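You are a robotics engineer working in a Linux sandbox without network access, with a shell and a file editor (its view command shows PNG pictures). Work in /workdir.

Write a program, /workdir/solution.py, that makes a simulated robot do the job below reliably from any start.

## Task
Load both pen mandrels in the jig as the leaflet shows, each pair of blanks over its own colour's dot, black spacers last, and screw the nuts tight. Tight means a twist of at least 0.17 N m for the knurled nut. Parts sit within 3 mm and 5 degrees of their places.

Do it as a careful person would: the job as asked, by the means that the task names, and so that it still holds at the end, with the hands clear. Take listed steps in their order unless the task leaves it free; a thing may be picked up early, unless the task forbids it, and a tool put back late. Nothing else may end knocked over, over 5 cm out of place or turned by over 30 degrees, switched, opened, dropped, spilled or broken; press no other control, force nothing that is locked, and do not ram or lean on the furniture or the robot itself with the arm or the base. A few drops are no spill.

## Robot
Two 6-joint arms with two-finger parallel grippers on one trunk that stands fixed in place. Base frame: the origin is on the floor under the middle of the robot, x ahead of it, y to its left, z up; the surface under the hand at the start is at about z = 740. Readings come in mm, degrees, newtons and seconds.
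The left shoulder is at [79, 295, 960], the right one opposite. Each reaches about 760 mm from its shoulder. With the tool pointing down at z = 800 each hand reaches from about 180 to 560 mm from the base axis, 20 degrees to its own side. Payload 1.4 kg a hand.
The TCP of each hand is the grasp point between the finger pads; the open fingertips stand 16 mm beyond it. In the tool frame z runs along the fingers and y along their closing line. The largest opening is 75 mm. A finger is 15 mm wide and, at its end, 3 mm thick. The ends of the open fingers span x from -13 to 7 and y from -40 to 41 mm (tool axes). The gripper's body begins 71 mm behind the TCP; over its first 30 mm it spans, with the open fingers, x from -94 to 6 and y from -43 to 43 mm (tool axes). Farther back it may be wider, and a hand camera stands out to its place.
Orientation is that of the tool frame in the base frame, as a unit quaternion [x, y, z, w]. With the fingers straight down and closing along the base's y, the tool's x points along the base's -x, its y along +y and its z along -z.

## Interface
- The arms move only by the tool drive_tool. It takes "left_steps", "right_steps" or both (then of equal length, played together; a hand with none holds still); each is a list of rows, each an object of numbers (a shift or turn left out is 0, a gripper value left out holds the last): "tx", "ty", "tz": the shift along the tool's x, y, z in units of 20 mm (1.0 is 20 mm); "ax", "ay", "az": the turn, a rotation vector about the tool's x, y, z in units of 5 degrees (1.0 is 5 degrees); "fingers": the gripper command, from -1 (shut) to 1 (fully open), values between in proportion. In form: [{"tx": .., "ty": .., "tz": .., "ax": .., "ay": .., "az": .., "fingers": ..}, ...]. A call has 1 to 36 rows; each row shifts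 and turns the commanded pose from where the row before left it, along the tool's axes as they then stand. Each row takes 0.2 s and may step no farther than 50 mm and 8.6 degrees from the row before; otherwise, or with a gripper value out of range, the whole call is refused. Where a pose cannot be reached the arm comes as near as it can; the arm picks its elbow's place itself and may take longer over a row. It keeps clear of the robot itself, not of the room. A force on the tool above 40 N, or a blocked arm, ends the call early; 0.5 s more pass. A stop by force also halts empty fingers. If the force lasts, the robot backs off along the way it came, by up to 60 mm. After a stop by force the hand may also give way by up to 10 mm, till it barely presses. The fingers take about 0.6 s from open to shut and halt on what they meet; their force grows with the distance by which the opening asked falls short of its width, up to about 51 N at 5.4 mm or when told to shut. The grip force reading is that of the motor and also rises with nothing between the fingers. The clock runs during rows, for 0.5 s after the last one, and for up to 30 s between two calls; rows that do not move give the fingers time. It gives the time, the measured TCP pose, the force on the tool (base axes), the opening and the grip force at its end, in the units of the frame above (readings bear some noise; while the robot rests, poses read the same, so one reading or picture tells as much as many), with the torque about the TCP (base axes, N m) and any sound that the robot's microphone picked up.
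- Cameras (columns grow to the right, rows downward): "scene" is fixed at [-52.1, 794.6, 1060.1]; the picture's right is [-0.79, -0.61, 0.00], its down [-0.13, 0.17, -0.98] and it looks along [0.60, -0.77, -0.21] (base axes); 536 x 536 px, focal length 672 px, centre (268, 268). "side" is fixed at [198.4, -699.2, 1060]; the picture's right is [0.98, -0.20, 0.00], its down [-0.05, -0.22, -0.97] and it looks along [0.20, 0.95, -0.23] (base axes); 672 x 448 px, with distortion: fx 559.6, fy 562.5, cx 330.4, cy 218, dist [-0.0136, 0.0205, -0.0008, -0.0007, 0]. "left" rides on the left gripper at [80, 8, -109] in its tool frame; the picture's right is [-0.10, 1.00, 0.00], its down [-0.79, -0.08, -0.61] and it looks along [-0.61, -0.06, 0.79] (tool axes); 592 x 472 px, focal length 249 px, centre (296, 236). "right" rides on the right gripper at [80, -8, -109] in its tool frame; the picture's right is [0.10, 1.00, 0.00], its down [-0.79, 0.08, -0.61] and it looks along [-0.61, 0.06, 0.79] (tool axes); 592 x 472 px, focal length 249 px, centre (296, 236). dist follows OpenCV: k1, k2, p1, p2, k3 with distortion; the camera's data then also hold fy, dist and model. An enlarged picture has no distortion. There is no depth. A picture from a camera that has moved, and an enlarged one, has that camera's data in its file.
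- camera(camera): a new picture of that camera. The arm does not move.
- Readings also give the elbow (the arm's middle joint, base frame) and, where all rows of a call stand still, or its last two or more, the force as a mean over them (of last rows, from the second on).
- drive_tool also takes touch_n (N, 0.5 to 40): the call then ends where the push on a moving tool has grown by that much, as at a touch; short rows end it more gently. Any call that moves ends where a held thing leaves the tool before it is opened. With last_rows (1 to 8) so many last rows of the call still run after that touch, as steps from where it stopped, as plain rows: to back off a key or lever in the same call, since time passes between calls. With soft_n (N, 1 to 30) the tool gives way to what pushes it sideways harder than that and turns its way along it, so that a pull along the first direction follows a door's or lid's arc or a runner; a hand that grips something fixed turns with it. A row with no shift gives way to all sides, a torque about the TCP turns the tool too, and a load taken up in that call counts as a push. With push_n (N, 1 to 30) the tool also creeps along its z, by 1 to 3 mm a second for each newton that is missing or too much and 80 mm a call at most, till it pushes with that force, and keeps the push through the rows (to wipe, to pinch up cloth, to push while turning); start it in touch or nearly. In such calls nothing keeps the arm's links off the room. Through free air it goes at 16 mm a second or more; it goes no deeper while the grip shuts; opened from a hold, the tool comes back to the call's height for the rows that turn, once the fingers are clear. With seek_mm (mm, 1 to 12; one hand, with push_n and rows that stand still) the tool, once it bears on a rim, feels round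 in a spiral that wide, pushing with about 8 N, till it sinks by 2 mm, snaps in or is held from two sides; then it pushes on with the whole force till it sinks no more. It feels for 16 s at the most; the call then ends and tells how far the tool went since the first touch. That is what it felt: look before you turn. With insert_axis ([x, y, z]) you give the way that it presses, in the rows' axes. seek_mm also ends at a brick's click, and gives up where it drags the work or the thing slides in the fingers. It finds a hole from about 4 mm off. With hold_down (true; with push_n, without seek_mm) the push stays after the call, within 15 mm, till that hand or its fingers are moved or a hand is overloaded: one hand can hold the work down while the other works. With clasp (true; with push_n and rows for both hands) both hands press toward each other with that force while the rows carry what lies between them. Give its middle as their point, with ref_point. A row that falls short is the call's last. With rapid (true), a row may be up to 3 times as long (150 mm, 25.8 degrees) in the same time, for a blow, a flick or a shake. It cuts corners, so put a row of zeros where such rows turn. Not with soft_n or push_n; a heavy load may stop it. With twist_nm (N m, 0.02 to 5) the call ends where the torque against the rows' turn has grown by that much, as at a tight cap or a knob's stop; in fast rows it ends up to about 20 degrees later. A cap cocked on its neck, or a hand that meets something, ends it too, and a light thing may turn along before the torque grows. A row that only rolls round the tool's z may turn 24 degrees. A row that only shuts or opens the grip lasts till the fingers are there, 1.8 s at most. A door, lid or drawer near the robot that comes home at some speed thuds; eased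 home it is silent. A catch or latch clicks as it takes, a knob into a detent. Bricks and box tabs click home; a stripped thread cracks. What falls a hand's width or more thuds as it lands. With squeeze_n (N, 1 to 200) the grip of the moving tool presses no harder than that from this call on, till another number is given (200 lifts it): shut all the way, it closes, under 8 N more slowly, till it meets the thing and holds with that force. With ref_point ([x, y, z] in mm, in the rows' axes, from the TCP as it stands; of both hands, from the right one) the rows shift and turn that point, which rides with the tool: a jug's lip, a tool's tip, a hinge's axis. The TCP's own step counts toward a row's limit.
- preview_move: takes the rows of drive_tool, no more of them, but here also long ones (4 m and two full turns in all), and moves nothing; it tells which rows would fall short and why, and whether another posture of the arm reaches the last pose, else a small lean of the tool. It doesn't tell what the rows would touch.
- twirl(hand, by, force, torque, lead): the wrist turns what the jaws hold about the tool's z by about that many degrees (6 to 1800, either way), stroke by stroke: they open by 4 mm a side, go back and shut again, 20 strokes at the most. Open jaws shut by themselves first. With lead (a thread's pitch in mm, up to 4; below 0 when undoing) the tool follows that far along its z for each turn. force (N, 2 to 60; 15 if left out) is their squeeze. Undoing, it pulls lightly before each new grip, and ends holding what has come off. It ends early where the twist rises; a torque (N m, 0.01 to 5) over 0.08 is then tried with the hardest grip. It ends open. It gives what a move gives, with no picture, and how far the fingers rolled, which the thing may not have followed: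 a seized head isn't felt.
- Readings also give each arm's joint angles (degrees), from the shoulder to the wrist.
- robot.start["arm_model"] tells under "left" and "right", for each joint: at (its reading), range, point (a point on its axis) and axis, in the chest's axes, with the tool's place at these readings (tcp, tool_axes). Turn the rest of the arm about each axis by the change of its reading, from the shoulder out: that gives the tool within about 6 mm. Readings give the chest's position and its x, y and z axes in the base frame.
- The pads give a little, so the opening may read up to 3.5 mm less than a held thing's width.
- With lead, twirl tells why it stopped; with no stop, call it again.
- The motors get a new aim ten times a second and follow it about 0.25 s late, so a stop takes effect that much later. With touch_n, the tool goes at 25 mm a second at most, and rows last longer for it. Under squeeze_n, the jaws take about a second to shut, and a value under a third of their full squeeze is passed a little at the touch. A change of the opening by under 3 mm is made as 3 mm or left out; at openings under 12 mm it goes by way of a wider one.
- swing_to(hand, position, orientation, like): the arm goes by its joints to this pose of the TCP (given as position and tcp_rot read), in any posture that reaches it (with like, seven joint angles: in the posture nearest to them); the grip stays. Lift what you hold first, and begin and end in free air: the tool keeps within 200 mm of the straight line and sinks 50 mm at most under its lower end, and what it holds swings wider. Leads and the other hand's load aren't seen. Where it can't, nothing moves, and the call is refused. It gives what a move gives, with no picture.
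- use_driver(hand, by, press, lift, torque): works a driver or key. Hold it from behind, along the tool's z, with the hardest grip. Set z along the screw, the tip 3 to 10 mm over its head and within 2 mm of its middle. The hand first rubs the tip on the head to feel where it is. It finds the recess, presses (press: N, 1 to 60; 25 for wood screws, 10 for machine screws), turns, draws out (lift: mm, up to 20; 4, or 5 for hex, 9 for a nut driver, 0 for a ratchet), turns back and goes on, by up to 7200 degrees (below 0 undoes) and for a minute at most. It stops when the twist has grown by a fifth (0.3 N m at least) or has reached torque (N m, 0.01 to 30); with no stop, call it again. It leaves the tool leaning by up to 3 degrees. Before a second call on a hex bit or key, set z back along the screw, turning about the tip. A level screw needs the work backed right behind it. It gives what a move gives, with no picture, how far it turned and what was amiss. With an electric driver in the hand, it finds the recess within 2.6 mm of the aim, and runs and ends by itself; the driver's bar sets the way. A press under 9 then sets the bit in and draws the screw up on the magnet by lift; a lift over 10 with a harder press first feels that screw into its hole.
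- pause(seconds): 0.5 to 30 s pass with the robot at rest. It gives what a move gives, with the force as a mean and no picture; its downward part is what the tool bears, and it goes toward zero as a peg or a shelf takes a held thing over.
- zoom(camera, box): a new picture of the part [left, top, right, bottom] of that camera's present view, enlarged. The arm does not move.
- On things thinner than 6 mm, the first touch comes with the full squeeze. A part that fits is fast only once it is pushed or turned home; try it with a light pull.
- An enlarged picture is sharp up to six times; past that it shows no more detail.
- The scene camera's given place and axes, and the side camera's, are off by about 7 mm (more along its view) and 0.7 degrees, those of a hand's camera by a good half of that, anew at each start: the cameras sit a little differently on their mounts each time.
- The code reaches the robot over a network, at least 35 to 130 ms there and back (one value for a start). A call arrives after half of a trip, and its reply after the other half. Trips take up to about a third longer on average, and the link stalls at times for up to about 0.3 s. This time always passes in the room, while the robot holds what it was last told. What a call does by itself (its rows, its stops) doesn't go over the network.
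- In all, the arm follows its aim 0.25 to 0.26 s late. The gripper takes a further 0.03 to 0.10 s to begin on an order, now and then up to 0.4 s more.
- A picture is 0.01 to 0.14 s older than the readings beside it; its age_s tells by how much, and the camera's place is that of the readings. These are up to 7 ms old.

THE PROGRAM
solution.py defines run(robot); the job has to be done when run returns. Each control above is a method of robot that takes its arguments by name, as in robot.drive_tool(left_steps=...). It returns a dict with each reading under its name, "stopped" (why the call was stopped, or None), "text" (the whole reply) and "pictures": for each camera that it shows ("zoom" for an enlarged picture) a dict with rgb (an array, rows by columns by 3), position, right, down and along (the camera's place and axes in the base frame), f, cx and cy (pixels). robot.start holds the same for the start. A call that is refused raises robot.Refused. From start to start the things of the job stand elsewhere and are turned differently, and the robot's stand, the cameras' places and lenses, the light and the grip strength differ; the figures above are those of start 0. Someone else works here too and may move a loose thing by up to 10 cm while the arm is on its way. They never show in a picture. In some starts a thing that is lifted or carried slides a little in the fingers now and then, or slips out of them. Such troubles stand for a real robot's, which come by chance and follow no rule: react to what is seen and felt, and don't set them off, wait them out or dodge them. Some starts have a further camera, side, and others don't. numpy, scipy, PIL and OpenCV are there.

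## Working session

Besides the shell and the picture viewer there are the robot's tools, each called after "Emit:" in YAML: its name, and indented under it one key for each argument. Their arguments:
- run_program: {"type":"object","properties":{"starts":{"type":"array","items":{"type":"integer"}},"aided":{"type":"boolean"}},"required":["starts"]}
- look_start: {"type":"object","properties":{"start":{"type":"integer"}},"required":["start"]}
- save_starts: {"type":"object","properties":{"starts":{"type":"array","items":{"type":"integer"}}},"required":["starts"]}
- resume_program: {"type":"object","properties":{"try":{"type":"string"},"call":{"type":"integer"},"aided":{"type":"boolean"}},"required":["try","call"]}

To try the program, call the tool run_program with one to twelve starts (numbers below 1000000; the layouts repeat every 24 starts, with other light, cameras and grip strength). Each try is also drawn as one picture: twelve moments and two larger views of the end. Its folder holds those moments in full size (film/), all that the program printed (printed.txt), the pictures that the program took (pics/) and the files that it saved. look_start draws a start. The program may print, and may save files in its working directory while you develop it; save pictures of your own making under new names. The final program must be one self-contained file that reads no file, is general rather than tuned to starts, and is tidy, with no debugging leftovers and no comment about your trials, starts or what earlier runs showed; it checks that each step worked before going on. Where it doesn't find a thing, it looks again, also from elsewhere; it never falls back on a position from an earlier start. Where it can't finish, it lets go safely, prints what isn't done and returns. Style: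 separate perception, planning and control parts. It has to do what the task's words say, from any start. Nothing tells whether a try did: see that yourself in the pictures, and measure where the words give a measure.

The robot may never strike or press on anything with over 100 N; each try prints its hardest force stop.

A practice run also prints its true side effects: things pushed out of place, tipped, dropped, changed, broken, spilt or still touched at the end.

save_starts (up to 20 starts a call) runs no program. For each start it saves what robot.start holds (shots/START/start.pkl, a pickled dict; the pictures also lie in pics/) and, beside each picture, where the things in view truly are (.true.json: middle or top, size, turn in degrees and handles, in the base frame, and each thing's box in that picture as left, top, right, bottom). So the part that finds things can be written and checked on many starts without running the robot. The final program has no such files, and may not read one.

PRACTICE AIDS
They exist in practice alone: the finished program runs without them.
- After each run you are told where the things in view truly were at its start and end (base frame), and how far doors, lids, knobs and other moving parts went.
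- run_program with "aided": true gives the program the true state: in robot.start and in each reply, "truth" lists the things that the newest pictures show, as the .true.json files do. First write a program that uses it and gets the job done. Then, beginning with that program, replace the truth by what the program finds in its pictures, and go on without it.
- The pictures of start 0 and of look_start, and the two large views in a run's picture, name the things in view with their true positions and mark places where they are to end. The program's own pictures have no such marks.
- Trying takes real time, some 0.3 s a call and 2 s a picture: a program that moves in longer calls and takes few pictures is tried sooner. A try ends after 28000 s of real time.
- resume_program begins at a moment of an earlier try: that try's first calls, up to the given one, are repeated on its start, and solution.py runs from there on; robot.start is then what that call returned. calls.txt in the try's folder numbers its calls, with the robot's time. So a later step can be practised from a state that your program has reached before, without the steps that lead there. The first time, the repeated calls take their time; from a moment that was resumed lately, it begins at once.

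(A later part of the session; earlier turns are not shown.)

```bash
cd /workdir; sed -n '/^2210 /,/^2245 /p' runs/046_start69/readings.txt | cut -c1-130; echo; sed -n '/^105[12] /,/^1071 /p' runs/046_start75/readings.txt | cut -c1-130; grep -A14 -m1 "> spacer" runs/046_start69/detail.txt | cut -c1-200;  grep  "> spacer" runs/046_start69/detail.txt
```

```text
2210 2880.3 swing r n0  p[400.9 -37.  984.4] F[2. 1. 1.] T[-0.03  0.07 -0.05] gap 29.4 g 0  
2211 2886.5 drive r n28  p[ 204.2 -550.2 1058.8] F[ 0. -0. -3.] T[-0.01 -0.04  0.02] gap 29.4 g 0  
2212 2887.5 drive l n2  p[ 199.7  545.2 1056.5] F[-0. -2. -1.] T[ 0.02 -0.05 -0.01] gap 37.2 g 0  
2213 2888.2 swing l n0  p[ 199.8  545.1 1056.5] F[-2. -0. -1.] T[ 0.01 -0.03  0.  ] gap 37.2 g 0  
2214 2896.1 drive l n36  p[ 373.4 -148.4  860.7] F[1. 0. 1.] T[ 0.04 -0.02  0.06] gap 37.2 g 0  
2215 2897.8 drive l n6  p[ 323.3 -148.2  774.4] F[1. 2. 0.] T[0.05 0.   0.  ] gap 37.2 g 0  
2217 2899.3 drive l n4 {'rapid': True} p[ 326.6 -152.7  779. ] F[ 1. -1. -0.] T[ 0.02  0.   -0.02] gap 37.2 g 0  
2218 2901.1 drive l n6  p[ 328.3 -157.   760.6] F[-1.  3.  1.] T[ 0.06  0.03 -0.03] gap 37.2 g 0  
2220 2903.2 drive l n7  p[ 329.  -158.   758.2] F[-1.  1.  0.] T[ 0.04  0.01 -0.05] gap 37.2 g 0  
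2222 2904.6 drive l n2  p[ 328.9 -158.1  758. ] F[-1.  2. -0.] T[ 0.06  0.04 -0.04] gap 49.3 g 0  
2223 2907.0 drive l n9  p[ 333.1 -158.   811.1] F[-0. -0. -2.] T[-0.02 -0.03  0.01] gap 49.3 g 0  
2224 2908.9 drive l n2  p[ 333.  -158.3  811.6] F[ 0. -1. -1.] T[0.01 0.   0.04] gap 37.2 g 0  
2225 2909.7 swing l n0  p[ 332.8 -158.6  811.9] F[ 0. -0. -2.] T[-0.02 -0.01  0.03] gap 37.2 g 0  
2226 2912.4 drive l n11  p[ 226.3 -215.8  782.1] F[-1.  4.  0.] T[-0.04 -0.01  0.05] gap 37.2 g 0  
2228 2914.5 drive l n7  p[ 227.3 -219.2  763.7] F[-2.  2.  2.] T[0.04 0.05 0.02] gap 37.2 g 0  
2230 2916.6 drive l n7  p[ 228.1 -221.1  762.8] F[-2.  2.  1.] T[0.04 0.01 0.01] gap 37.2 g 0  
2232 2918.0 drive l n2  p[ 227.7 -221.1  762.4] F[-1.  2.  1.] T[ 0.02 -0.02  0.05] gap 49.3 g 0  
2233 2920.4 drive l n9  p[ 231.1 -221.   815. ] F[-0.  0. -1.] T[-0.02 -0.02 -0.02] gap 49.3 g 0  
2234 2922.3 drive l n2  p[ 231.8 -221.2  815.7] F[ 0.  0. -1.] T[-0.02 -0.02  0.01] gap 37.2 g 0  
2235 2923.0 swing l n0  p[ 231.8 -221.   815.7] F[-0.  0. -2.] T[ 0.02 -0.02  0.03] gap 37.2 g 0  
2236 2925.6 drive l n10  p[ 330.4 -151.3  778.9] F[-1.  1.  2.] T[-0.03 -0.06  0.06] gap 37.2 g 0  
2238 2927.6 drive l n6  p[ 329.7 -153.   756.6] F[-0.  0.  1.] T[ 0.06 -0.01  0.05] gap 37.2 g 0  
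2240 2929.1 drive l n4 {'rapid': True} p[ 331.2 -154.2  758.4] F[-1. -0. -2.] T[ 0.01 -0.04  0.01] gap 37.2 g 0  
2241 2930.4 drive l n4 {'rapid': True} p[ 329.5 -151.9  756.7] F[ 1. -0. -1.] T[ 0.01 -0.01  0.02] gap 37.2 g 0  
2242 2931.8 drive l n4 {'rapid': True} p[ 330.3 -154.4  759.1] F[ 0. -0. -0.] T[-0.01 -0.02  0.02] gap 37.2 g 0  
2243 2933.2 drive l n4 {'rapid': True} p[ 328.5 -152.8  757.7] F[-0. -0. -0.] T[-0.02 -0.04 -0.01] gap 37.2 g 0  
2244 2934.5 drive l n4 {'rapid': True} p[ 330.6 -153.1  758.1] F[-0.  0. -0.] T[ 0.03 -0.06  0.  ] gap 37.2 g 0  
2246 2936.1 drive l n4 {'rapid': True} p[ 330.4 -154.3  758.9] F[ 0. -0. -0.] T[0.04 0.03 0.01] gap 37.2 g 0  
2247 2937.4 drive l n4 {'rapid': True} p[ 330.7 -152.1  758.2] F[-0.  0.  0.] T[ 0.02 -0.02  0.  ] gap 37.2 g 0  
2249 2938.9 drive l n4 {'rapid': True} p[ 332.4 -155.1  760.1] F[ 1. -0.  0.] T[0.04 0.   0.01] gap 37.2 g 0  
2250 2940.3 drive l n4 {'rapid': True} p[ 329.2 -152.5  757.3] F[-0.  0. -0.] T[-0.03 -0.01  0.02] gap 37.2 g 0  
2251 2941.7 drive l n4 {'rapid': True} p[ 329.5 -152.8  759. ] F[ 1.  0. -0.] T[0.03 0.03 0.  ] gap 37.2 g 0  
2252 2943.6 drive l n7  p[ 328.6 -152.   756.1] F[-1.  1.  0.] T[0.02 0.   0.01] gap 37.2 g 0  
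2253 2945.2 drive l n2 {'squeeze_n': 30} p[ 328.4 -151.9  755.2] F[-2.  1.  2.] T[0.06 0.03 0.03] gap 22.3 g 30  
2254 2947.2 drive l n7  p[ 329.9 -151.5  791.3] F[-0.  0. -2.] T[ 0.02 -0.05 -0.06] gap 22.3 g 29  
2256 2948.1 swing l n0  p[ 330.  -151.5  791.5] F[-1.  0. -2.] T[ 0.   -0.02 -0.01] gap 22.3 g 30  
2257 2955.9 drive l n36  p[ 384.1   86.9 1036. ] F[-3.  1. -3.] T[-0.04  0.01 -0.04] gap 22.3 g 29  
2258 2959.2 drive l n14  p[ 438.6  106.3 1030.1] F[ 1. -1.  1.] T[-0.03  0.04 -0.01] gap 22.3 g 30  
2260 2961.0 drive l n5  p[ 437.4  105.3 1015.3] F[ 3. -2.  1.] T[ 0.01  0.04 -0.06] gap 22.3 g 29  
2263 2962.6 drive l n4 {'rapid': True} p[ 437.   106.4 1013.5] F[-0.  1. -1.] T[-0.01 -0.02 -0.01] gap 22.3 g 30  
2264 2964.0 drive l n4 {'rapid': True} p[ 436.9  106.  1013.6] F[-1.  0. -1.] T[ 0.    0.05 -0.03] gap 22.3 g 29  
2265 2965.3 drive l n4 {'rapid': True} p[ 437.   106.3 1013.6] F[ 1. -1. -0.] T[-0.04  0.01  0.01] gap 22.3 g 30  
2266 2966.7 drive l n4 {'rapid': True} p[ 437.7  107.2 1012.8] F[ 0.  0. -0.] T[ 0.    0.01 -0.03] gap 22.3 g 29  
2268 2968.8 drive l n7  p[438.5 105.7 999. ] F[-1.  1.  0.] T[ 0.02  0.02 -0.03] gap 22.3 g 30  
2269 2970.8 drive l n7  p[439.3 105.2 996.3] F[-2.  1.  1.] T[-0.05  0.07 -0.01] gap 22.3 g 29  
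2270 2978.0 drive l n19 {'twist_nm': 0.13} p[438.2 116.8 991.3] F[-2.  0. -1.] T[ 0.05 -0.01  0.08] gap 22.3 g 30  
2271 2979.1 drive l n2  p[438.1 116.1 991.6] F[-2. -0. -1.] T[ 0.01 -0.03  0.02] gap 46.2 g 0  
2272 2982.8 drive l n15  p[438.5 106.5 994.2] F[-2.  2. -1.] T[-0.05  0.02 -0.02] gap 46.2 g 0  
2273 2985.0 drive l n8  p[399.8  84.8 997. ] F[ 2. -2.  1.] T[-0.01  0.05 -0.02] gap 46.2 g 0  
2275 2986.1 drive l n2  p[399.6  84.8 996.9] F[ 2. -2.  0.] T[-0.03  0.04 -0.03] gap 46.2 g 0  
2276 2986.9 swing l n0  p[399.4  84.9 996.9] F[ 2. -1.  1.] T[-0.06  0.01 -0.02] gap 46.2 g 0  
2277 2989.7 drive l n11  p[409.2  78.3 986.8] F[-2.  2. -2.] T[ 0.    0.06 -0.01] gap 46.2 g 0  
2279 2992.2 drive l n9  p[443.2 110.9 981.4] F[-1.  1.  0.] T[0.08 0.02 0.02] gap 46.2 g 0  
2280 2992.9 swing l n0  p[443.4 110.8 981.4] F[-1.  1.  0.] T[ 0.01 -0.01  0.05] gap 46.2 g 0  
2282 2994.4 drive l n4 {'rapid': True} p[443.8 110.3 988.7] F[-1. -1.  1.] T[0.01 0.02 0.  ] gap 46.2 g 0  
2283 2996.0 drive l n4 {'rapid': True} p[443.9 109.1 985.4] F[ 0. -1. -0.] T[-0.01  0.    0.02] gap 46.2 g 0  
2284 2998.1 drive l n2 {'squeeze_n': 22} p[444.  109.2 985.4] F[ 0. -0. -0.] T[ 0.01 -0.04  0.02] gap 23.9 g 19  
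2285 3005.3 drive l n27 {'twist_nm': 0.13} p[441.9 115.7 984. ] F[-4. -0.  0.] T[ 0.04 -0.06  0.06] gap 22.9 g 18  
2286 3006.5 drive l n2  p[441.6 115.8 984. ] F[-2. -0. -0.] T[ 0.05 -0.01  0.02] gap 45.9 g 0  
2287 3011.2 drive l n21  p[444.  108.9 985.2] F[-3.  4. -1.] T[-0.05  0.02 -0.04] gap 45.9 g 0  
2288 3013.4 drive l n2 {'squeeze_n': 22} p[443.9 109.  986.7] F[-1.  3. -0.] T[ 0.01  0.   -0.02] gap 22.9 g 19  
2289 3022.2 drive l n27 {'twist_nm': 0.13} p[441.2 115.4 984.5] F[-3. -1.  0.] T[-0.08  0.    0.07] gap 22.9 g 19  
2290 3023.3 drive l n2  p[441.2 115.5 984.5] F[-2. -0. -1.] T[ 0.01 -0.03  0.  ] gap 45.9 g 0  
2291 3028.1 drive l n21  p[444.6 109.9 984.8] F[-2.  3. -2.] T[-0.06  0.01 -0.08] gap 45.9 g 0  
2292 3030.3 drive l n2 {'squeeze_n': 22} p[444.1 109.9 985.9] F[-1.  2.  0.] T[-0.04  0.05  0.01] gap 22.6 g 19  
2293 3038.7 drive l n27 {'twist_nm': 0.13} p[440.9 114.8 983.9] F[-4. -1.  0.] T[-0.02 -0.04  0.05] gap 22.6 g 20  
2294 3039.8 drive l n2  p[440.5 116.5 983.8] F[-4.  1. -2.] T[ 0.03 -0.06  0.03] gap 45.6 g 0  
2295 3044.6 drive l n21  p[444.3 109.1 985.5] F[-2.  3. -2.] T[-0.02  0.03 -0.03] gap 45.6 g 0  
2296 3045.4 swing l n0  p[444.2 108.9 985.6] F[-2.  3. -2.] T[-0.02  0.03  0.01] gap 45.6 g 0  
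2298 3047.7 drive l n2 {'squeeze_n': 22} p[444.2 109.  986.8] F[-2.  2.  1.] T[-0.02  0.02  0.01] gap 22.6 g 18  
2299 3055.7 drive l n27 {'twist_nm': 0.13} p[440.1 114.8 984.8] F[-3. -1.  0.] T[-0.01  0.01  0.08] gap 22.6 g 18  
2300 3056.8 drive l n2  p[440.  114.9 984.4] F[-4. -0. -1.] T[ 0.   -0.03  0.  ] gap 45.6 g 0  
2301 3061.6 drive l n21  p[444.3 109.  984.8] F[-3.  2. -1.] T[-0.05  0.05 -0.07] gap 45.6 g 0  
2302 3063.8 drive l n2 {'squeeze_n': 22} p[443.9 109.1 984.9] F[-1.  2.  0.] T[ 0.01  0.02 -0.02] gap 22.9 g 19  
2303 3070.9 drive l n27 {'twist_nm': 0.13} p[440.3 115.7 982.9] F[-3. -0. -0.] T[-0.01 -0.04  0.04] gap 22.9 g 19  
2304 3072.1 drive l n2  p[440.7 116.4 982.7] F[-4.  0. -1.] T[0.02 0.   0.03] gap 45.9 g 0  
2305 3076.9 drive l n21  p[444.3 109.2 984.2] F[-3.  3. -1.] T[-0.03 -0.01 -0.02] gap 45.9 g 0  
2306 3079.0 drive l n2 {'squeeze_n': 22} p[444.4 109.2 984.7] F[-2.  2.  1.] T[-0.02  0.05  0.02] gap 22.6 g 19  
2307 3087.4 drive l n27 {'twist_nm': 0.13} p[440.5 115.7 983. ] F[-4. -1.  0.] T[ 0.   -0.04  0.05] gap 22.6 g 19  
2308 3088.6 drive l n2  p[440.8 116.4 983.4] F[-4. -0. -2.] T[ 0.03 -0.01 -0.01] gap 45.6 g 0  
2309 3093.3 drive l n21  p[444.6 109.4 984.2] F[-2.  3. -2.] T[-0.03  0.05 -0.03] gap 45.6 g 0  
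2310 3094.1 swing l n0  p[444.3 108.9 984.4] F[-3.  3. -1.] T[-0.05  0.02 -0.02] gap 45.6 g 0  
2312 3096.4 drive l n2 {'squeeze_n': 22} p[443.9 109.2 984.5] F[-3.  2.  0.] T[-0.03  0.02 -0.01] gap 22.6 g 19  
2313 3104.4 drive l n27 {'twist_nm': 0.13} p[440.2 115.1 982.9] F[-4. -0. -0.] T[0.04 0.   0.03] gap 22.6 g 19  
2314 3105.6 drive l n2  p[440.5 116.8 983. ] F[-4. -1. -1.] T[ 0.01 -0.01  0.03] gap 45.6 g 0  
2315 3110.3 drive l n21  p[444.5 108.9 984.2] F[-2.  3. -0.] T[-0.01  0.03 -0.04] gap 45.6 g 0  
2316 3112.5 drive l n2 {'squeeze_n': 22} p[444.2 108.9 984.5] F[-2.  4. -1.] T[-0.04  0.05  0.02] gap 23.2 g 18  
2317 3120.5 drive l n27 {'twist_nm': 0.13} p[441.6 114.7 983.1] F[-4. -0.  0.] T[ 0.02 -0.04  0.  ] gap 22.6 g 18  
2318 3121.7 drive l n2  p[441.9 116.2 983.1] F[-4. -0. -1.] T[ 0.06 -0.01  0.04] gap 45.6 g 0  
2319 3126.4 drive l n21  p[445.  109.2 982.6] F[-2.  3. -2.] T[-0.06  0.01 -0.04] gap 45.6 g 0  
2320 3128.8 drive l n2 {'squeeze_n': 22} p[444.4 109.  984. ] F[-2.  2.  0.] T[-0.03  0.02 -0.05] gap 23.2 g 19  
2321 3138.4 drive l n27 {'twist_nm': 0.13} p[441.5 115.3 982.6] F[-4. -0. -0.] T[ 0.02 -0.02  0.06] gap 22.6 g 19  
2322 3139.5 drive l n2  p[440.5 115.5 983.1] F[-5. -0. -1.] T[-0.01 -0.05  0.04] gap 45.6 g 0  
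2323 3144.3 drive l n21  p[445.5 109.1 983.7] F[-2.  2.  0.] T[-0.05  0.01  0.01] gap 45.6 g 0  
2324 3145.1 swing l n0  p[444.9 107.9 983.7] F[-2.  1. -1.] T[-0.02  0.05 -0.01] gap 45.6 g 0  
2326 3147.3 drive l n2 {'squeeze_n': 22} p[445.  107.7 983.8] F[-1.  2.  1.] T[-0.05  0.06 -0.02] gap 23.2 g 19  
2327 3157.7 drive l n27 {'twist_nm': 0.13} p[441.3 114.4 982.5] F[-4. -1.  1.] T[ 0.03 -0.03  0.03] gap 22.6 g 20  
2328 3158.9 drive l n2  p[441.4 116.2 981.4] F[-3.  0. -1.] T[-0.01  0.02  0.  ] gap 45.6 g 0  
2329 3163.7 drive l n21  p[444.5 109.3 982.8] F[-2.  3. -0.] T[-0.06  0.01 -0.06] gap 45.6 g 0  
2330 3165.8 drive l n2 {'squeeze_n': 22} p[444.4 108.8 983.8] F[-2.  3. -1.] T[-0.02  0.01 -0.01] gap 23.2 g 19  
2331 3174.6 drive l n27 {'twist_nm': 0.13} p[441.9 114.4 982.5] F[-3. -1. -0.] T[-0.01  0.01  0.05] gap 22.6 g 19  
2332 3175.8 drive l n2  p[442.8 115.9 982.3] F[-3. -0. -1.] T[ 0.03 -0.01  0.03] gap 45.6 g 0  
2333 3180.6 drive l n21  p[445.7 108.3 982.7] F[-2.  3. -1.] T[-0.06  0.05 -0.03] gap 45.6 g 0  
2334 3181.9 drive l n4 {'rapid': True} p[443.8 109.6 981.3] F[ 1.  0. -0.] T[0.04 0.01 0.01] gap 45.6 g 0  
2335 3184.3 drive l n2 {'squeeze_n': 22} p[444.  110.5 981.2] F[-0. -0.  1.] T[ 0.02  0.04 -0.02] gap 23.2 g 18  
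2336 3190.3 drive l n27 {'twist_nm': 0.13} p[441.6 115.5 979.6] F[-4. -1. -1.] T[-0.04 -0.05  0.03] gap 22.6 g 20  
2337 3191.4 drive l n2  p[440.4 116.4 980.1] F[-3.  0. -2.] T[ 0.02 -0.02  0.01] gap 45.6 g 0  
2338 3196.2 drive l n21  p[445.5 109.  981.4] F[-1.  3. -2.] T[-0.04  0.    0.  ] gap 45.6 g 0  
2339 3197.0 swing l n0  p[444.6 107.7 981.7] F[-2.  2. -1.] T[-0.07 -0.01 -0.03] gap 45.6 g 0  
2341 3199.3 drive l n2 {'squeeze_n': 22} p[443.9 109.  981.9] F[-2.  2. -0.] T[0.02 0.02 0.  ] gap 22.6 g 19  
2342 3209.3 drive l n27 {'twist_nm': 0.13} p[441.1 115.  980.3] F[-5. -0.  0.] T[-0.02 -0.04  0.07] gap 22.6 g 18  
2343 3210.4 drive l n2  p[440.2 115.4 980.5] F[-5.  1. -2.] T[ 0.04 -0.01  0.04] gap 45.6 g 0  
2344 3215.2 drive l n21  p[444.1 108.7 980.8] F[-3.  2. -1.] T[-0.02  0.02 -0.04] gap 45.6 g 0  
2345 3217.4 drive l n2 {'squeeze_n': 22} p[443.6 108.8 980.9] F[-3.  3. -0.] T[-0.02  0.06 -0.02] gap 23.2 g 19  
2346 3226.1 drive l n27 {'twist_nm': 0.13} p[441.1 115.  979.4] F[-4.  0. -1.] T[-0.02 -0.03  0.06] gap 22.6 g 20  
2347 3227.3 drive l n2  p[440.  116.  979.7] F[-5. -0. -1.] T[ 0.06 -0.05  0.01] gap 45.6 g 0  
2348 3232.1 drive l n21  p[444.5 108.2 980.6] F[-3.  2. -1.] T[-0.08  0.04  0.  ] gap 45.6 g 0  
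2349 3234.3 drive l n2 {'squeeze_n': 22} p[444.3 108.4 980.8] F[-1.  2. -0.] T[-0.01  0.02  0.03] gap 23.6 g 18  
2350 3243.8 drive l n27 {'twist_nm': 0.13} p[441.3 115.2 979.6] F[-5. -0.  1.] T[ 0.   -0.06  0.03] gap 22.6 g 19  
2351 3245.0 drive l n2  p[441.5 116.  979.5] F[-4. -0. -1.] T[0.02 0.01 0.04] gap 45.6 g 0  
2352 3249.8 drive l n21  p[445.5 108.  980.9] F[-1.  2.  0.] T[-0.04  0.04 -0.03] gap 45.6 g 0  
2353 3250.6 swing l n0  p[445.5 107.8 980.9] F[-2.  3. -0.] T[-0.01  0.03 -0.02] gap 45.6 g 0  
2355 3252.1 drive l n4 {'rapid': True} p[443.  109.4 979.9] F[ 0. -2.  0.] T[-0.02  0.03  0.03] gap 45.6 g 0  
2356 3254.2 drive l n2 {'squeeze_n': 22} p[443.  109.1 979.9] F[-2. -0.  0.] T[-0.03 -0.01  0.02] gap 23.6 g 18  
2357 3260.2 drive l n27 {'twist_nm': 0.13} p[440.1 113.5 972.7] F[0. 0. 1.] T[-0.05 -0.05 -0.04] gap 22.9 g 20 stopped in row 15 (
2358 3260.9 swing l n0  p[440.3 113.8 972.7] F[-0.  0.  0.] T[-0.01 -0.05 -0.01] gap 22.9 g 20  
2359 3262.1 drive l n2  p[440.4 114.  972.7] F[ 0.  0. -0.] T[ 0.02 -0.01  0.02] gap 45.9 g 0  
2360 3265.5 drive l n14  p[443.5 108.6 981. ] F[-3.  3. -2.] T[-0.08  0.03  0.  ] gap 45.9 g 0  
2361 3267.2 drive l n6  p[444.3 108.6 981.7] F[ 3. -1.  1.] T[0.   0.   0.02] gap 45.9 g 0  
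2362 3268.4 drive l n2 {'squeeze_n': 200} p[444.3 108.7 981.8] F[ 2. -2. -0.] T[ 0.   -0.04  0.02] gap 23.6 g 50  
2363 3269.8 drive l n4  p[444.2 108.7 981.6] F[ 2. -3.  2.] T[-0.03 -0.03  0.12] gap 23.6 g 50  
2364 3271.1 drive l n4  p[443.7 109.5 981.1] F[ 2. -3.  1.] T[-0.01 -0.02  0.17] gap 23.6 g 50  
2365 3272.5 drive l n4  p[443.4 109.9 980.8] F[ 2. -2.  2.] T[ 0.01 -0.03  0.21] gap 23.6 g 50  
2366 3273.9 drive l n4  p[442.8 109.7 980.6] F[ 2. -3.  2.] T[ 0.03 -0.01  0.24] gap 23.6 g 50  
2367 3275.2 drive l n4  p[442.6 109.8 980.3] F[ 2. -3.  2.] T[-0.03  0.06  0.23] gap 23.6 g 50  
2368 3276.6 drive l n4  p[442.6 110.1 980.1] F[ 3. -3.  0.] T[-0.01  0.07  0.25] gap 23.6 g 50  
2369 3278.0 drive l n4  p[442.2 110.2 979.6] F[ 2. -2.  1.] T[-0.02  0.08  0.24] gap 23.6 g 50  
2370 3279.3 drive l n4  p[442.4 110.3 979.4] F[ 1. -3.  2.] T[0.   0.05 0.32] gap 23.6 g 50  
2371 3280.1 drive l n1  p[442.5 110.4 979.4] F[ 2. -3.  1.] T[-0.02  0.02  0.18] gap 23.6 g 50  
2372 3281.4 drive l n4  p[442.2 110.4 979.1] F[ 2. -3.  0.] T[-0.02  0.03  0.27] gap 23.6 g 50  
2373 3282.8 drive l n4  p[442.3 110.5 979. ] F[ 2. -3.  1.] T[0.03 0.03 0.34] gap 23.6 g 50  
2374 3283.6 drive l n1  p[442.5 110.5 979. ] F[ 1. -2.  1.] T[0.   0.06 0.26] gap 23.6 g 50  
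2375 3284.9 drive l n4  p[442.4 110.6 978.7] F[ 1. -2.  1.] T[ 0.   -0.01  0.31] gap 23.6 g 50  
2376 3285.7 drive l n1  p[442.6 110.5 978.7] F[ 2. -2.  0.] T[-0.02 -0.01  0.28] gap 23.6 g 50  
2377 3286.9 drive l n2  p[443.2 110.4 978.3] F[ 2. -1. -0.] T[0.07 0.01 0.01] gap 45.6 g 0  
2378 3288.8 drive l n7  p[444.1 108.9 979.2] F[-2.  2. -1.] T[-0.03  0.03 -0.04] gap 45.6 g 0  
< truncated lines 147-174 >
...] gap 37.2 g 0  
2410 3343.7 drive r n2 {'squeeze_n': 30} p[ 231.4 -233.1  755.9] F[-2. -0.  2.] T[-0.02  0.    0.02] gap 22.3 g 30  
2411 3345.7 drive r n7  p[ 238.  -235.3  792.9] F[ 0.  0. -2.] T[-0.01  0.02  0.  ] gap 22.3 g 30  
2413 3346.6 swing r n0  p[ 237.9 -235.5  793. ] F[ 0. -0. -2.] T[ 0.02 -0.05  0.  ] gap 22.3 g 29  
2414 3354.4 drive r n36  p[ 442.1  -10.1 1036.9] F[-4. -2. -2.] T[ 0.03  0.01 -0.01] gap 22.3 g 30  
2415 3355.3 drive r n2  p[ 441.   -10.5 1034.9] F[-3. -1. -3.] T[ 0.04  0.02 -0.02] gap 22.3 g 30  
2417 3357.2 drive r n6  p[ 443.1  -10.4 1018.7] F[4. 2. 1.] T[-0.02  0.05  0.02] gap 22.3 g 30  
2420 3358.9 drive r n4 {'rapid': True} p[ 442.4  -11.  1016.8] F[ 2.  0. -1.] T[-0.01  0.02 -0.01] gap 22.3 g 30  
2421 3360.3 drive r n4 {'rapid': True} p[ 442.   -12.5 1016. ] F[ 2.  1. -1.] T[-0.04 -0.03  0.02] gap 22.3 g 29  
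2422 3361.6 drive r n4 {'rapid': True} p[ 442.4  -13.5 1016.1] F[0. 0. 0.] T[ 0.01 -0.01  0.01] gap 22.3 g 30  
2423 3363.0 drive r n4 {'rapid': True} p[ 441.9  -12.8 1016.8] F[1. 0. 0.] T[-0.03  0.02 -0.02] gap 22.3 g 29  
2425 3364.5 drive r n4 {'rapid': True} p[ 441.8  -12.7 1017. ] F[ 0. -0. -1.] T[ 0.04  0.03 -0.03] gap 22.3 g 30  
2427 3366.6 drive r n7  p[443.5 -11.7 999.6] F[-3. -1. -1.] T[-0.02  0.04 -0.04] gap 22.3 g 29  
2428 3368.6 drive r n7  p[444.5 -11.1 997.9] F[-1. -0.  2.] T[-0.09  0.1  -0.01] gap 22.3 g 29  
2429 3373.8 drive r n19 {'twist_nm': 0.13} p[432.   -4.6 999.8] F[-2. -4. -2.] T[-0.03  0.01  0.06] gap 22.3 g 30  
2430 3374.9 drive r n2  p[ 432.4   -5.  1000. ] F[-2. -2. -2.] T[ 0.01  0.01 -0.02] gap 46.2 g 0  
2431 3378.5 drive r n15  p[443.6 -11.6 996.8] F[-4. -1. -1.] T[-0.01 -0.02 -0.05] gap 46.2 g 0  
2432 3380.7 drive r n8  p[444.6 -55.4 997.3] F[3. 1. 1.] T[-0.03  0.   -0.04] gap 46.2 g 0  
2434 3381.9 drive r n2  p[444.5 -55.5 997.3] F[3. 2. 1.] T[-0.04  0.   -0.01] gap 46.2 g 0  
2435 3382.7 swing r n0  p[443.8 -55.5 997.5] F[4. 1. 1.] T[-0.03 -0.01 -0.1 ] gap 46.2 g 0  
2436 3385.7 drive r n12  p[451.5 -53.8 988.9] F[-3. -0. -2.] T[-0.08 -0.01 -0.01] gap 46.2 g 0  
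2438 3388.2 drive r n9  p[444.6  -6.  989.8] F[-4. -1. -1.] T[-0.01  0.03  0.01] gap 46.2 g 0  
2439 3388.9 swing r n0  p[444.6  -5.9 989.8] F[-3. -1. -2.] T[-0.01  0.03  0.02] gap 46.2 g 0  
2441 3391.2 drive r n2 {'squeeze_n': 22} p[445.4  -5.4 990. ] F[-4. -2. -1.] T[-0.02 -0.03  0.02] gap 23.6 g 19  
2442 3398.2 drive r n26 {'twist_nm': 0.13} p[436.3  -1.7 991.8] F[-2. -4.  0.] T[-0.02 -0.02  0.05] gap 22.9 g 18  
2443 3399.3 drive r n2  p[436.   -2.4 991.1] F[-1. -5. -2.] T[0.04 0.07 0.06] gap 45.9 g 0  
2444 3404.0 drive r n20  p[443.6  -7.6 989.2] F[-4. -2. -1.] T[-0.04  0.02 -0.03] gap 45.9 g 0  
2445 3406.4 drive r n2 {'squeeze_n': 22} p[444.1  -7.7 989. ] F[-3. -1. -0.] T[-0.03  0.02 -0.03] gap 22.9 g 19  
2446 3414.1 drive r n26 {'twist_nm': 0.13} p[435.8  -2.1 990.8] F[-2. -4.  0.] T[-0.03 -0.01  0.05] gap 22.9 g 18  
2447 3415.7 drive r n2  p[435.9  -2.5 991.1] F[ 0. -0. -0.] T[ 0.01 -0.01  0.01] gap 45.9 g 0  
2448 3420.3 drive r n20  p[443.3  -7.5 988.6] F[-4. -2. -3.] T[-0.05 -0.02 -0.07] gap 45.9 g 0  
2449 3422.5 drive r n2 {'squeeze_n': 22} p[443.7  -7.2 989.7] F[-2. -0. -0.] T[-0.04  0.03 -0.01] gap 23.2 g 19  
2450 3430.2 drive r n26 {'twist_nm': 0.13} p[436.4  -1.5 991.4] F[-2. -4.  0.] T[-0.01  0.01  0.09] gap 22.9 g 20  
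2451 3431.8 drive r n2  p[436.8  -2.5 991.8] F[-1. -0.  0.] T[ 0.04 -0.02  0.05] gap 45.9 g 0  
2452 3436.4 drive r n20  p[444.4  -7.4 989.5] F[-4. -1. -1.] T[-0.06 -0.03 -0.05] gap 45.9 g 0  
2453 3437.1 swing r n0  p[444.   -7.7 989.3] F[-4. -1. -1.] T[-0.03 -0.04 -0.05] gap 45.9 g 0  
2455 3439.4 drive r n2 {'squeeze_n': 22} p[444.5  -7.6 989.1] F[-2. -1. -1.] T[-0.02  0.01 -0.04] gap 23.2 g 18  
2456 3447.2 drive r n26 {'twist_nm': 0.13} p[436.2  -2.1 990.8] F[-2. -5.  0.] T[0.   0.03 0.06] gap 23.2 g 20  
2457 3448.8 drive r n2  p[436.5  -2.8 991.2] F[-0.  0.  1.] T[-0.02 -0.01 -0.04] gap 46.2 g 0  
2458 3453.4 drive r n20  p[444.1  -7.6 987.8] F[-3. -1. -2.] T[-0.04 -0.01 -0.09] gap 46.2 g 0  
2459 3455.5 drive r n2 {'squeeze_n': 22} p[444.4  -7.3 988.2] F[-2. -1. -1.] T[ 0.   -0.03 -0.06] gap 23.6 g 19  
2460 3463.7 drive r n26 {'twist_nm': 0.13} p[436.7  -2.4 990. ] F[-2. -4. -0.] T[0.01 0.04 0.1 ] gap 23.2 g 20  
2461 3465.3 drive r n2  p[437.1  -3.1 990.5] F[0. 1. 0.] T[-0.02  0.    0.  ] gap 46.5 g 0  
2462 3469.9 drive r n20  p[443.   -7.7 988.4] F[-4. -2. -3.] T[-0.03  0.01 -0.07] gap 46.5 g 0  
2463 3472.0 drive r n2 {'squeeze_n': 22} p[443.2  -7.6 988.1] F[-2.  0.  1.] T[-0.04  0.   -0.03] gap 23.9 g 18  
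2464 3481.0 drive r n26 {'twist_nm': 0.13} p[436.   -2.5 990.2] F[-2. -3. -1.] T[-0.02  0.03  0.03] gap 23.6 g 20  
2465 3482.6 drive r n2  p[436.2  -3.2 990.4] F[-0.  0. -0.] T[-0.01  0.05 -0.01] gap 45.6 g 0  
2466 3487.2 drive r n20  p[442.7  -8.2 987.7] F[-4. -1. -2.] T[-0.03 -0.03 -0.04] gap 45.6 g 0  
2467 3487.9 swing r n0  p[443.9  -7.8 987. ] F[-5. -2. -2.] T[-0.04 -0.02 -0.05] gap 45.6 g 0  
2469 3490.2 drive r n2 {'squeeze_n': 22} p[444.2  -7.7 987.6] F[-2.  0. -1.] T[-0.03 -0.01 -0.04] gap 23.9 g 19  
2470 3500.4 drive r n26 {'twist_nm': 0.13} p[436.1  -1.6 989.6] F[-2. -4. -0.] T[0.03 0.02 0.08] gap 23.9 g 20  
2471 3502.0 drive r n2  p[436.4  -2.4 989.8] F[-0. -1. -0.] T[0.01 0.02 0.01] gap 45.9 g 0  
2472 3506.5 drive r n20  p[443.4  -7.5 986.5] F[-4. -1. -1.] T[-0.03 -0.01 -0.03] gap 45.9 g 0  
2473 3508.7 drive r n2 {'squeeze_n': 22} p[444.2  -7.3 987.3] F[-2. -1.  0.] T[-0.03 -0.02 -0.03] gap 23.9 g 19  
2474 3518.1 drive r n26 {'twist_nm': 0.13} p[435.7  -2.3 989.1] F[-2. -4.  0.] T[-0.01  0.03  0.1 ] gap 23.9 g 18  
2475 3519.7 drive r n2  p[436.3  -3.1 989.4] F[0. 0. 0.] T[-0.01  0.05  0.02] gap 45.9 g 0  
2476 3524.2 drive r n20  p[443.3  -7.6 986. ] F[-4. -1. -2.] T[-0.03 -0.03 -0.01] gap 45.9 g 0  
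2477 3526.4 drive r n2 {'squeeze_n': 22} p[443.8  -7.4 987.7] F[-4. -0. -0.] T[-0.08  0.01 -0.04] gap 24.2 g 18  
2478 3535.4 drive r n26 {'twist_nm': 0.13} p[436.1  -2.6 989.5] F[-2. -4.  0.] T[-0.01 -0.02  0.09] gap 24.2 g 19  
2479 3537.0 drive r n2  p[436.3  -3.4 989.7] F[0. 0. 0.] T[-0.02  0.01 -0.01] gap 46.2 g 0  
2480 3541.5 drive r n20  p[443.2  -7.6 985.6] F[-4. -1. -2.] T[-0.07 -0.07 -0.05] gap 46.2 g 0  
2481 3542.3 swing r n0  p[443.3  -7.8 985.7] F[-4. -2. -1.] T[-0.03 -0.06 -0.06] gap 46.2 g 0  
2483 3544.6 drive r n2 {'squeeze_n': 22} p[444.4  -7.6 986.2] F[-3. -1.  0.] T[-0.06  0.02 -0.06] gap 24.2 g 18  
2484 3553.6 drive r n26 {'twist_nm': 0.13} p[436.1  -2.1 988.1] F[-2. -4. -1.] T[ 0.02 -0.01  0.03] gap 24.2 g 18  
2485 3555.1 drive r n2  p[436.5  -3.  988.6] F[ 0.  1. -0.] T[-0.01  0.02  0.01] gap 46.2 g 0  
2486 3559.7 drive r n20  p[443.5  -8.2 986. ] F[-4. -1. -2.] T[-0.01 -0.03 -0.04] gap 46.2 g 0  
2487 3562.1 drive r n2 {'squeeze_n': 22} p[444.   -7.9 986.6] F[-2. -0. -0.] T[-0.04  0.07 -0.02] gap 24.2 g 19  
2488 3571.1 drive r n26 {'twist_nm': 0.13} p[435.6  -2.7 988.5] F[-3. -4. -0.] T[0.01 0.02 0.03] gap 24.2 g 18  
2489 3572.6 drive r n2  p[436.3  -3.4 988.8] F[0. 1. 0.] T[-0.01  0.02  0.01] gap 46.2 g 0  
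2490 3577.2 drive r n20  p[443.8  -8.1 985. ] F[-4. -1. -3.] T[-0.06 -0.01 -0.04] gap 46.2 g 0  
2491 3579.4 drive r n2 {'squeeze_n': 22} p[444.3  -7.8 985.1] F[-1.  0.  2.] T[-0.04  0.01 -0.04] gap 23.9 g 19  
2492 3588.7 drive r n26 {'twist_nm': 0.13} p[435.6  -2.  987. ] F[-2. -5.  0.] T[ 0.   -0.01  0.07] gap 23.9 g 19  
2493 3590.3 drive r n2  p[435.7  -2.4 987.4] F[-1. -0. -0.] T[-0.01  0.    0.02] gap 45.9 g 0  
2494 3594.9 drive r n20  p[443.8  -8.2 984.8] F[-4. -2. -0.] T[-0.04 -0.01 -0.03] gap 45.9 g 0  
2495 3595.7 swing r n0  p[444.3  -7.9 985.7] F[-4. -1. -1.] T[-0.05 -0.03  0.  ] gap 45.9 g 0  
2497 3598.0 drive r n2 {'squeeze_n': 22} p[444.   -8.3 985.7] F[-3. -1. -1.] T[-0.04  0.02 -0.02] gap 23.9 g 19  
2498 3607.7 drive r n26 {'twist_nm': 0.13} p[436.2  -2.3 987.4] F[-3. -4. -0.] T[0.01 0.01 0.06] gap 23.9 g 18  
2499 3609.3 drive r n2  p[436.3  -2.6 987.8] F[0. 0. 0.] T[-0.02 -0.01 -0.04] gap 45.6 g 0  
2500 3613.9 drive r n20  p[444.5  -8.6 984.8] F[-4. -1. -2.] T[-0.02 -0.05 -0.01] gap 45.6 g 0  
2501 3616.1 drive r n2 {'squeeze_n': 22} p[444.   -8.8 984.8] F[-4. -0.  0.] T[-0.09  0.01 -0.03] gap 23.2 g 18  
2502 3625.4 drive r n26 {'twist_nm': 0.13} p[435.8  -1.8 986.9] F[-3. -4. -0.] T[0.05 0.01 0.07] gap 22.9 g 19  
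2503 3627.0 drive r n2  p[436.4  -2.5 987.4] F[-1. -0.  0.] T[-0.02 -0.01  0.02] gap 45.9 g 0  
2504 3631.6 drive r n20  p[443.5  -8.8 983.5] F[-5. -1. -2.] T[-0.05 -0.04 -0.01] gap 45.9 g 0  
2505 3633.7 drive r n2 {'squeeze_n': 22} p[443.5  -8.8 983.6] F[-4.  0. -0.] T[-0.03  0.    0.  ] gap 22.9 g 19  
2506 3642.3 drive r n26 {'twist_nm': 0.13} p[435.   -2.  985.5] F[-2. -4.  0.] T[0.01 0.06 0.07] gap 22.9 g 18  
2507 3643.9 drive r n2  p[435.1  -2.6 985.7] F[ 0. -0.  0.] T[-0.03 -0.03  0.  ] gap 45.9 g 0  
2508 3648.5 drive r n20  p[443.6  -8.4 983.1] F[-5. -0. -1.] T[-0.05  0.01 -0.06] gap 45.9 g 0  
2509 3649.2 swing r n0  p[444.5  -7.5 983.8] F[-4. -1. -1.] T[-0.07 -0.05 -0.02] gap 45.9 g 0  
2511 3651.5 drive r n2 {'squeeze_n': 22} p[444.3  -7.7 983.4] F[-3. -1.  0.] T[0.01 0.02 0.  ] gap 23.2 g 18  
2512 3659.4 drive r n26 {'twist_nm': 0.13} p[437.5  -1.4 985.5] F[2. 3. 5.] T[ 0.    0.04 -0.01] gap 22.9 g 19 stopped in row 24 (
2513 3660.2 swing r n0  p[438.   -1.1 985.5] F[-2. -2.  1.] T[0.04 0.03 0.04] gap 22.9 g 19  
2514 3661.4 drive r n2  p[437.9  -1.1 985.5] F[-1. -1.  0.] T[0.   0.02 0.03] gap 45.9 g 0  
2515 3665.9 drive r n20  p[443.8  -8.4 982.5] F[-4. -1. -1.] T[-0.02 -0.06 -0.05] gap 45.9 g 0  
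2516 3667.7 drive r n6  p[444.5  -7.6 985.2] F[4. 2. 1.] T[0.   0.05 0.04] gap 45.9 g 0  
2517 3668.9 drive r n2 {'squeeze_n': 200} p[444.4  -7.6 985.2] F[3. 1. 1.] T[ 0.   -0.02  0.03] gap 23.6 g 50  
2518 3670.2 drive r n4  p[443.3  -7.8 985.3] F[4. 0. 2.] T[-0.02 -0.05  0.18] gap 23.6 g 50  
2519 3671.6 drive r n4  p[443.   -7.9 985.4] F[5. 2. 0.] T[ 0.02 -0.05  0.2 ] gap 23.6 g 50  
2520 3673.0 drive r n4  p[442.9  -8.1 985.3] F[3. 1. 1.] T[-0.11 -0.05  0.2 ] gap 23.6 g 50  
2521 3674.3 drive r n4  p[442.9  -8.1 985. ] F[ 3. -0.  2.] T[-0.08 -0.07  0.25] gap 23.6 g 50  
2522 3675.7 drive r n4  p[442.8  -8.2 985.1] F[4. 1. 1.] T[-0.14  0.02  0.31] gap 23.6 g 51  
2523 3677.1 drive r n4  p[442.6  -8.  985.1] F[3. 1. 2.] T[-0.07 -0.04  0.28] gap 23.6 g 50  
2524 3678.5 drive r n4  p[442.4  -7.8 985.2] F[3. 0. 1.] T[-0.09 -0.02  0.28] gap 23.6 g 51  
2525 3679.8 drive r n4  p[442.3  -7.4 985.5] F[3. 1. 1.] T[-0.05 -0.02  0.3 ] gap 23.6 g 50  
2526 3681.2 drive r n4  p[442.   -7.3 985.5] F[ 3. -0.  1.] T[-0.04 -0.04  0.36] gap 23.6 g 50  
2527 3681.9 drive r n1  p[442.2  -7.3 985.5] F[3. 0. 1.] T[-0.02 -0.01  0.23] gap 23.6 g 51  
2528 3683.3 drive r n4  p[441.5  -7.3 985.4] F[ 3. -0.  2.] T[-0.06 -0.02  0.3 ] gap 23.6 g 50  
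2529 3684.7 drive r n4  p[441.2  -6.9 985.5] F[4. 0. 1.] T[0.   0.03 0.37] gap 23.6 g 50  
2530 3685.4 drive r n1  p[441.4  -6.9 985.5] F[2. 0. 0.] T[-0.04 -0.02  0.26] gap 23.6 g 50  
2531 3686.8 drive r n4  p[440.9  -6.8 985.4] F[3. 1. 1.] T[-0.04  0.    0.41] gap 23.9 g 50  
2532 3687.6 drive r n1  p[441.   -6.6 985.5] F[ 3. -0.  1.] T[-0.03 -0.04  0.33] gap 23.9 g 50  
2533 3688.7 drive r n2  p[441.9  -7.2 985.5] F[3. 1. 1.] T[0.   0.04 0.06] gap 45.9 g 0  
2534 3690.7 drive r n7  p[443.4  -8.  983.3] F[-4. -1. -2.] T[-0.02 -0.03 -0.02] gap 45.9 g 0  
2535 3692.9 drive r n8  p[451.2 -52.4 982.8] F[4. 1. 0.] T[-0.03 -0.01  0.  ] gap 45.9 g 0  
2536 3693.6 swing r n0  p[451.1 -52.5 982.8] F[4. 1. 1.] T[ 0.01  0.01 -0.04] gap 45.9 g 0  
2537 3701.4 drive r n36  p[ 218.1 -547.3 1059. ] F[ 1. -2.  2.] T[-0.05 -0.02  0.02] gap 45.9 g 0  
2538 3702.8 drive r n4  p[ 205.5 -550.2 1060.1] F[ 2. -1.  2.] T[ 0.04 -0.04  0.04] gap 45.9 g 0  

1051 1792.5 swing r n0  p[ 490.  -153.7  976.4] F[ 2. -0.  0.] T[-0.01 -0.05 -0.01] gap 45.5 g 0  
1052 1800.3 drive r n36  p[ 214.9 -542.1 1054.3] F[ 0. -2.  1.] T[ 0.02 -0.01  0.03] gap 45.5 g 0  
1053 1801.7 drive r n4  p[ 198.3 -544.7 1056.2] F[ 2. -2.  1.] T[0.02 0.02 0.04] gap 45.5 g 0  
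1054 1802.8 drive l n2  p[ 204.2  545.6 1068.2] F[0. 0. 0.] T[-0.03 -0.01  0.  ] gap 37.2 g 0  
1055 1803.6 swing l n0  p[ 204.7  545.1 1068.1] F[-0.  0.  1.] T[-0.01 -0.04 -0.01] gap 37.2 g 0  
1056 1811.4 drive l n36  p[ 387.4 -205.9  950.9] F[ 0. -1.  0.] T[ 0.01 -0.03  0.04] gap 37.2 g 0  
1057 1813.4 drive l n7  p[ 301.7 -226.   777.2] F[-0. -0.  0.] T[0.06 0.05 0.02] gap 37.2 g 0  
1059 1814.9 drive l n4 {'rapid': True} p[ 304.6 -226.2  779.9] F[ 1. -2.  0.] T[ 0.02  0.03 -0.02] gap 37.2 g 0  
1060 1816.3 drive l n4 {'rapid': True} p[ 305.  -226.2  780.2] F[-0. -0. -0.] T[ 0.07 -0.02 -0.01] gap 37.2 g 0  
1061 1817.6 drive l n4 {'rapid': True} p[ 305.  -226.2  780.3] F[ 0. -0. -0.] T[-0.01  0.02 -0.01] gap 37.2 g 0  
1062 1819.0 drive l n4 {'rapid': True} p[ 305.  -226.3  780.4] F[ 0. -0. -0.] T[ 0.02 -0.01 -0.04] gap 37.2 g 0  
1063 1820.4 drive l n4 {'rapid': True} p[ 305.4 -227.1  781.2] F[ 0. -0.  0.] T[0.   0.   0.03] gap 37.2 g 0  
1064 1822.1 drive l n6  p[ 305.7 -232.3  765.4] F[-1.  2.  2.] T[ 0.04  0.   -0.02] gap 37.2 g 0  
1066 1824.2 drive l n7  p[ 305.4 -232.2  761.8] F[-1.  2.  1.] T[ 0.02 -0.01  0.  ] gap 37.2 g 0  
1067 1825.6 drive l n2 {'squeeze_n': 30} p[ 305.9 -232.8  760.8] F[-0.  2.  2.] T[ 0.07  0.04 -0.05] gap 23.7 g 30  
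1068 1827.6 drive l n7  p[ 308.4 -231.1  793.8] F[-0.  0. -2.] T[-0.02 -0.01  0.01] gap 23.7 g 30  
1070 1828.5 swing l n0  p[ 308.5 -231.2  794.1] F[ 0.  0. -3.] T[-0.03 -0.04 -0.01] gap 23.7 g 30  
1071 1832.1 drive l n30  p[ 405.6 -162.3  957.5] F[-1.  1. -2.] T[-0.05  0.01 -0.05] gap 0.0 g 14 stopped in row 14 (left hand): t
  > spacer [276. -46.] l tilt 45 lean 0.0 askew 0.0 az 300.0 320.0 cost 4.9 yellow call 891 see 233 t 1335
   pick [-0.29 -0.7   1.06]
   load [ 1.1 -1.5  0.2] [ 0. -0. -0.] 0.75
   load [ 0.7 -0.7 -0.2] [ 0.  -0.1 -0. ] 0.76
   engage -0.4 [ 0.68 -0.22 -0.08] [ 0.3 -0.2 -0.2 -0.1 -0.1 -0.   0.1  0.1  0.1]
   load [ 0.5 -0.5 -0.1] [-0.  -0.1 -0.1] 0.76
   engage -1.5 [-0.99  1.3  -0.38] [-0.  -0.1 -0.1 -0.   0.3  0.1 -0.1 -0.   0.3]
   load [ 0.3 -0.3 -0.1] [-0.  -0.1 -0. ] 0.76
   engage -0.4 [-0.98 -0.66 -0.4 ] [-0.5 -0.1 -0.   0.2  0.1 -0.2 -0.1  0.3 -0.3]
   load [ 0.2 -0.2 -0.1] [-0.  -0.1  0. ] 0.76
   engage -3.0 [-2.17  0.88 -0.59] [-0.3  0.1 -0.   0.4 -0.2 -0.1  0.4 -0.2  0.3]
   load [ 0.2 -0.2 -0.1] [-0.1 -0.1  0. ] 0.77
   engage 1.5 [ 1.9  -1.62 -0.74] [-0.4  0.1  0.1  0.1  0.3 -0.1  0.2 -0.1  0.2]
Trying again: the spacer does not go onto the rod.
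   load [ 0.2 -0.2 -0.1] [ 0. -0.  0.] 0.77
  > spacer [276. -46.] l tilt 45 lean 0.0 askew 0.0 az 300.0 320.0 cost 4.9 yellow call 891 see 233 t 1335
  > spacer [273. -42.] l tilt 45 lean 0.0 askew 0.0 az 300.0 330.0 cost 4.9 purple call 1754 see 444 t 2340
  > spacer [372. -52.] r tilt 45 lean 0.0 askew 0.0 az 30.0 40.0 cost 5.0 yellow call 2179 see 546 t 2829
```

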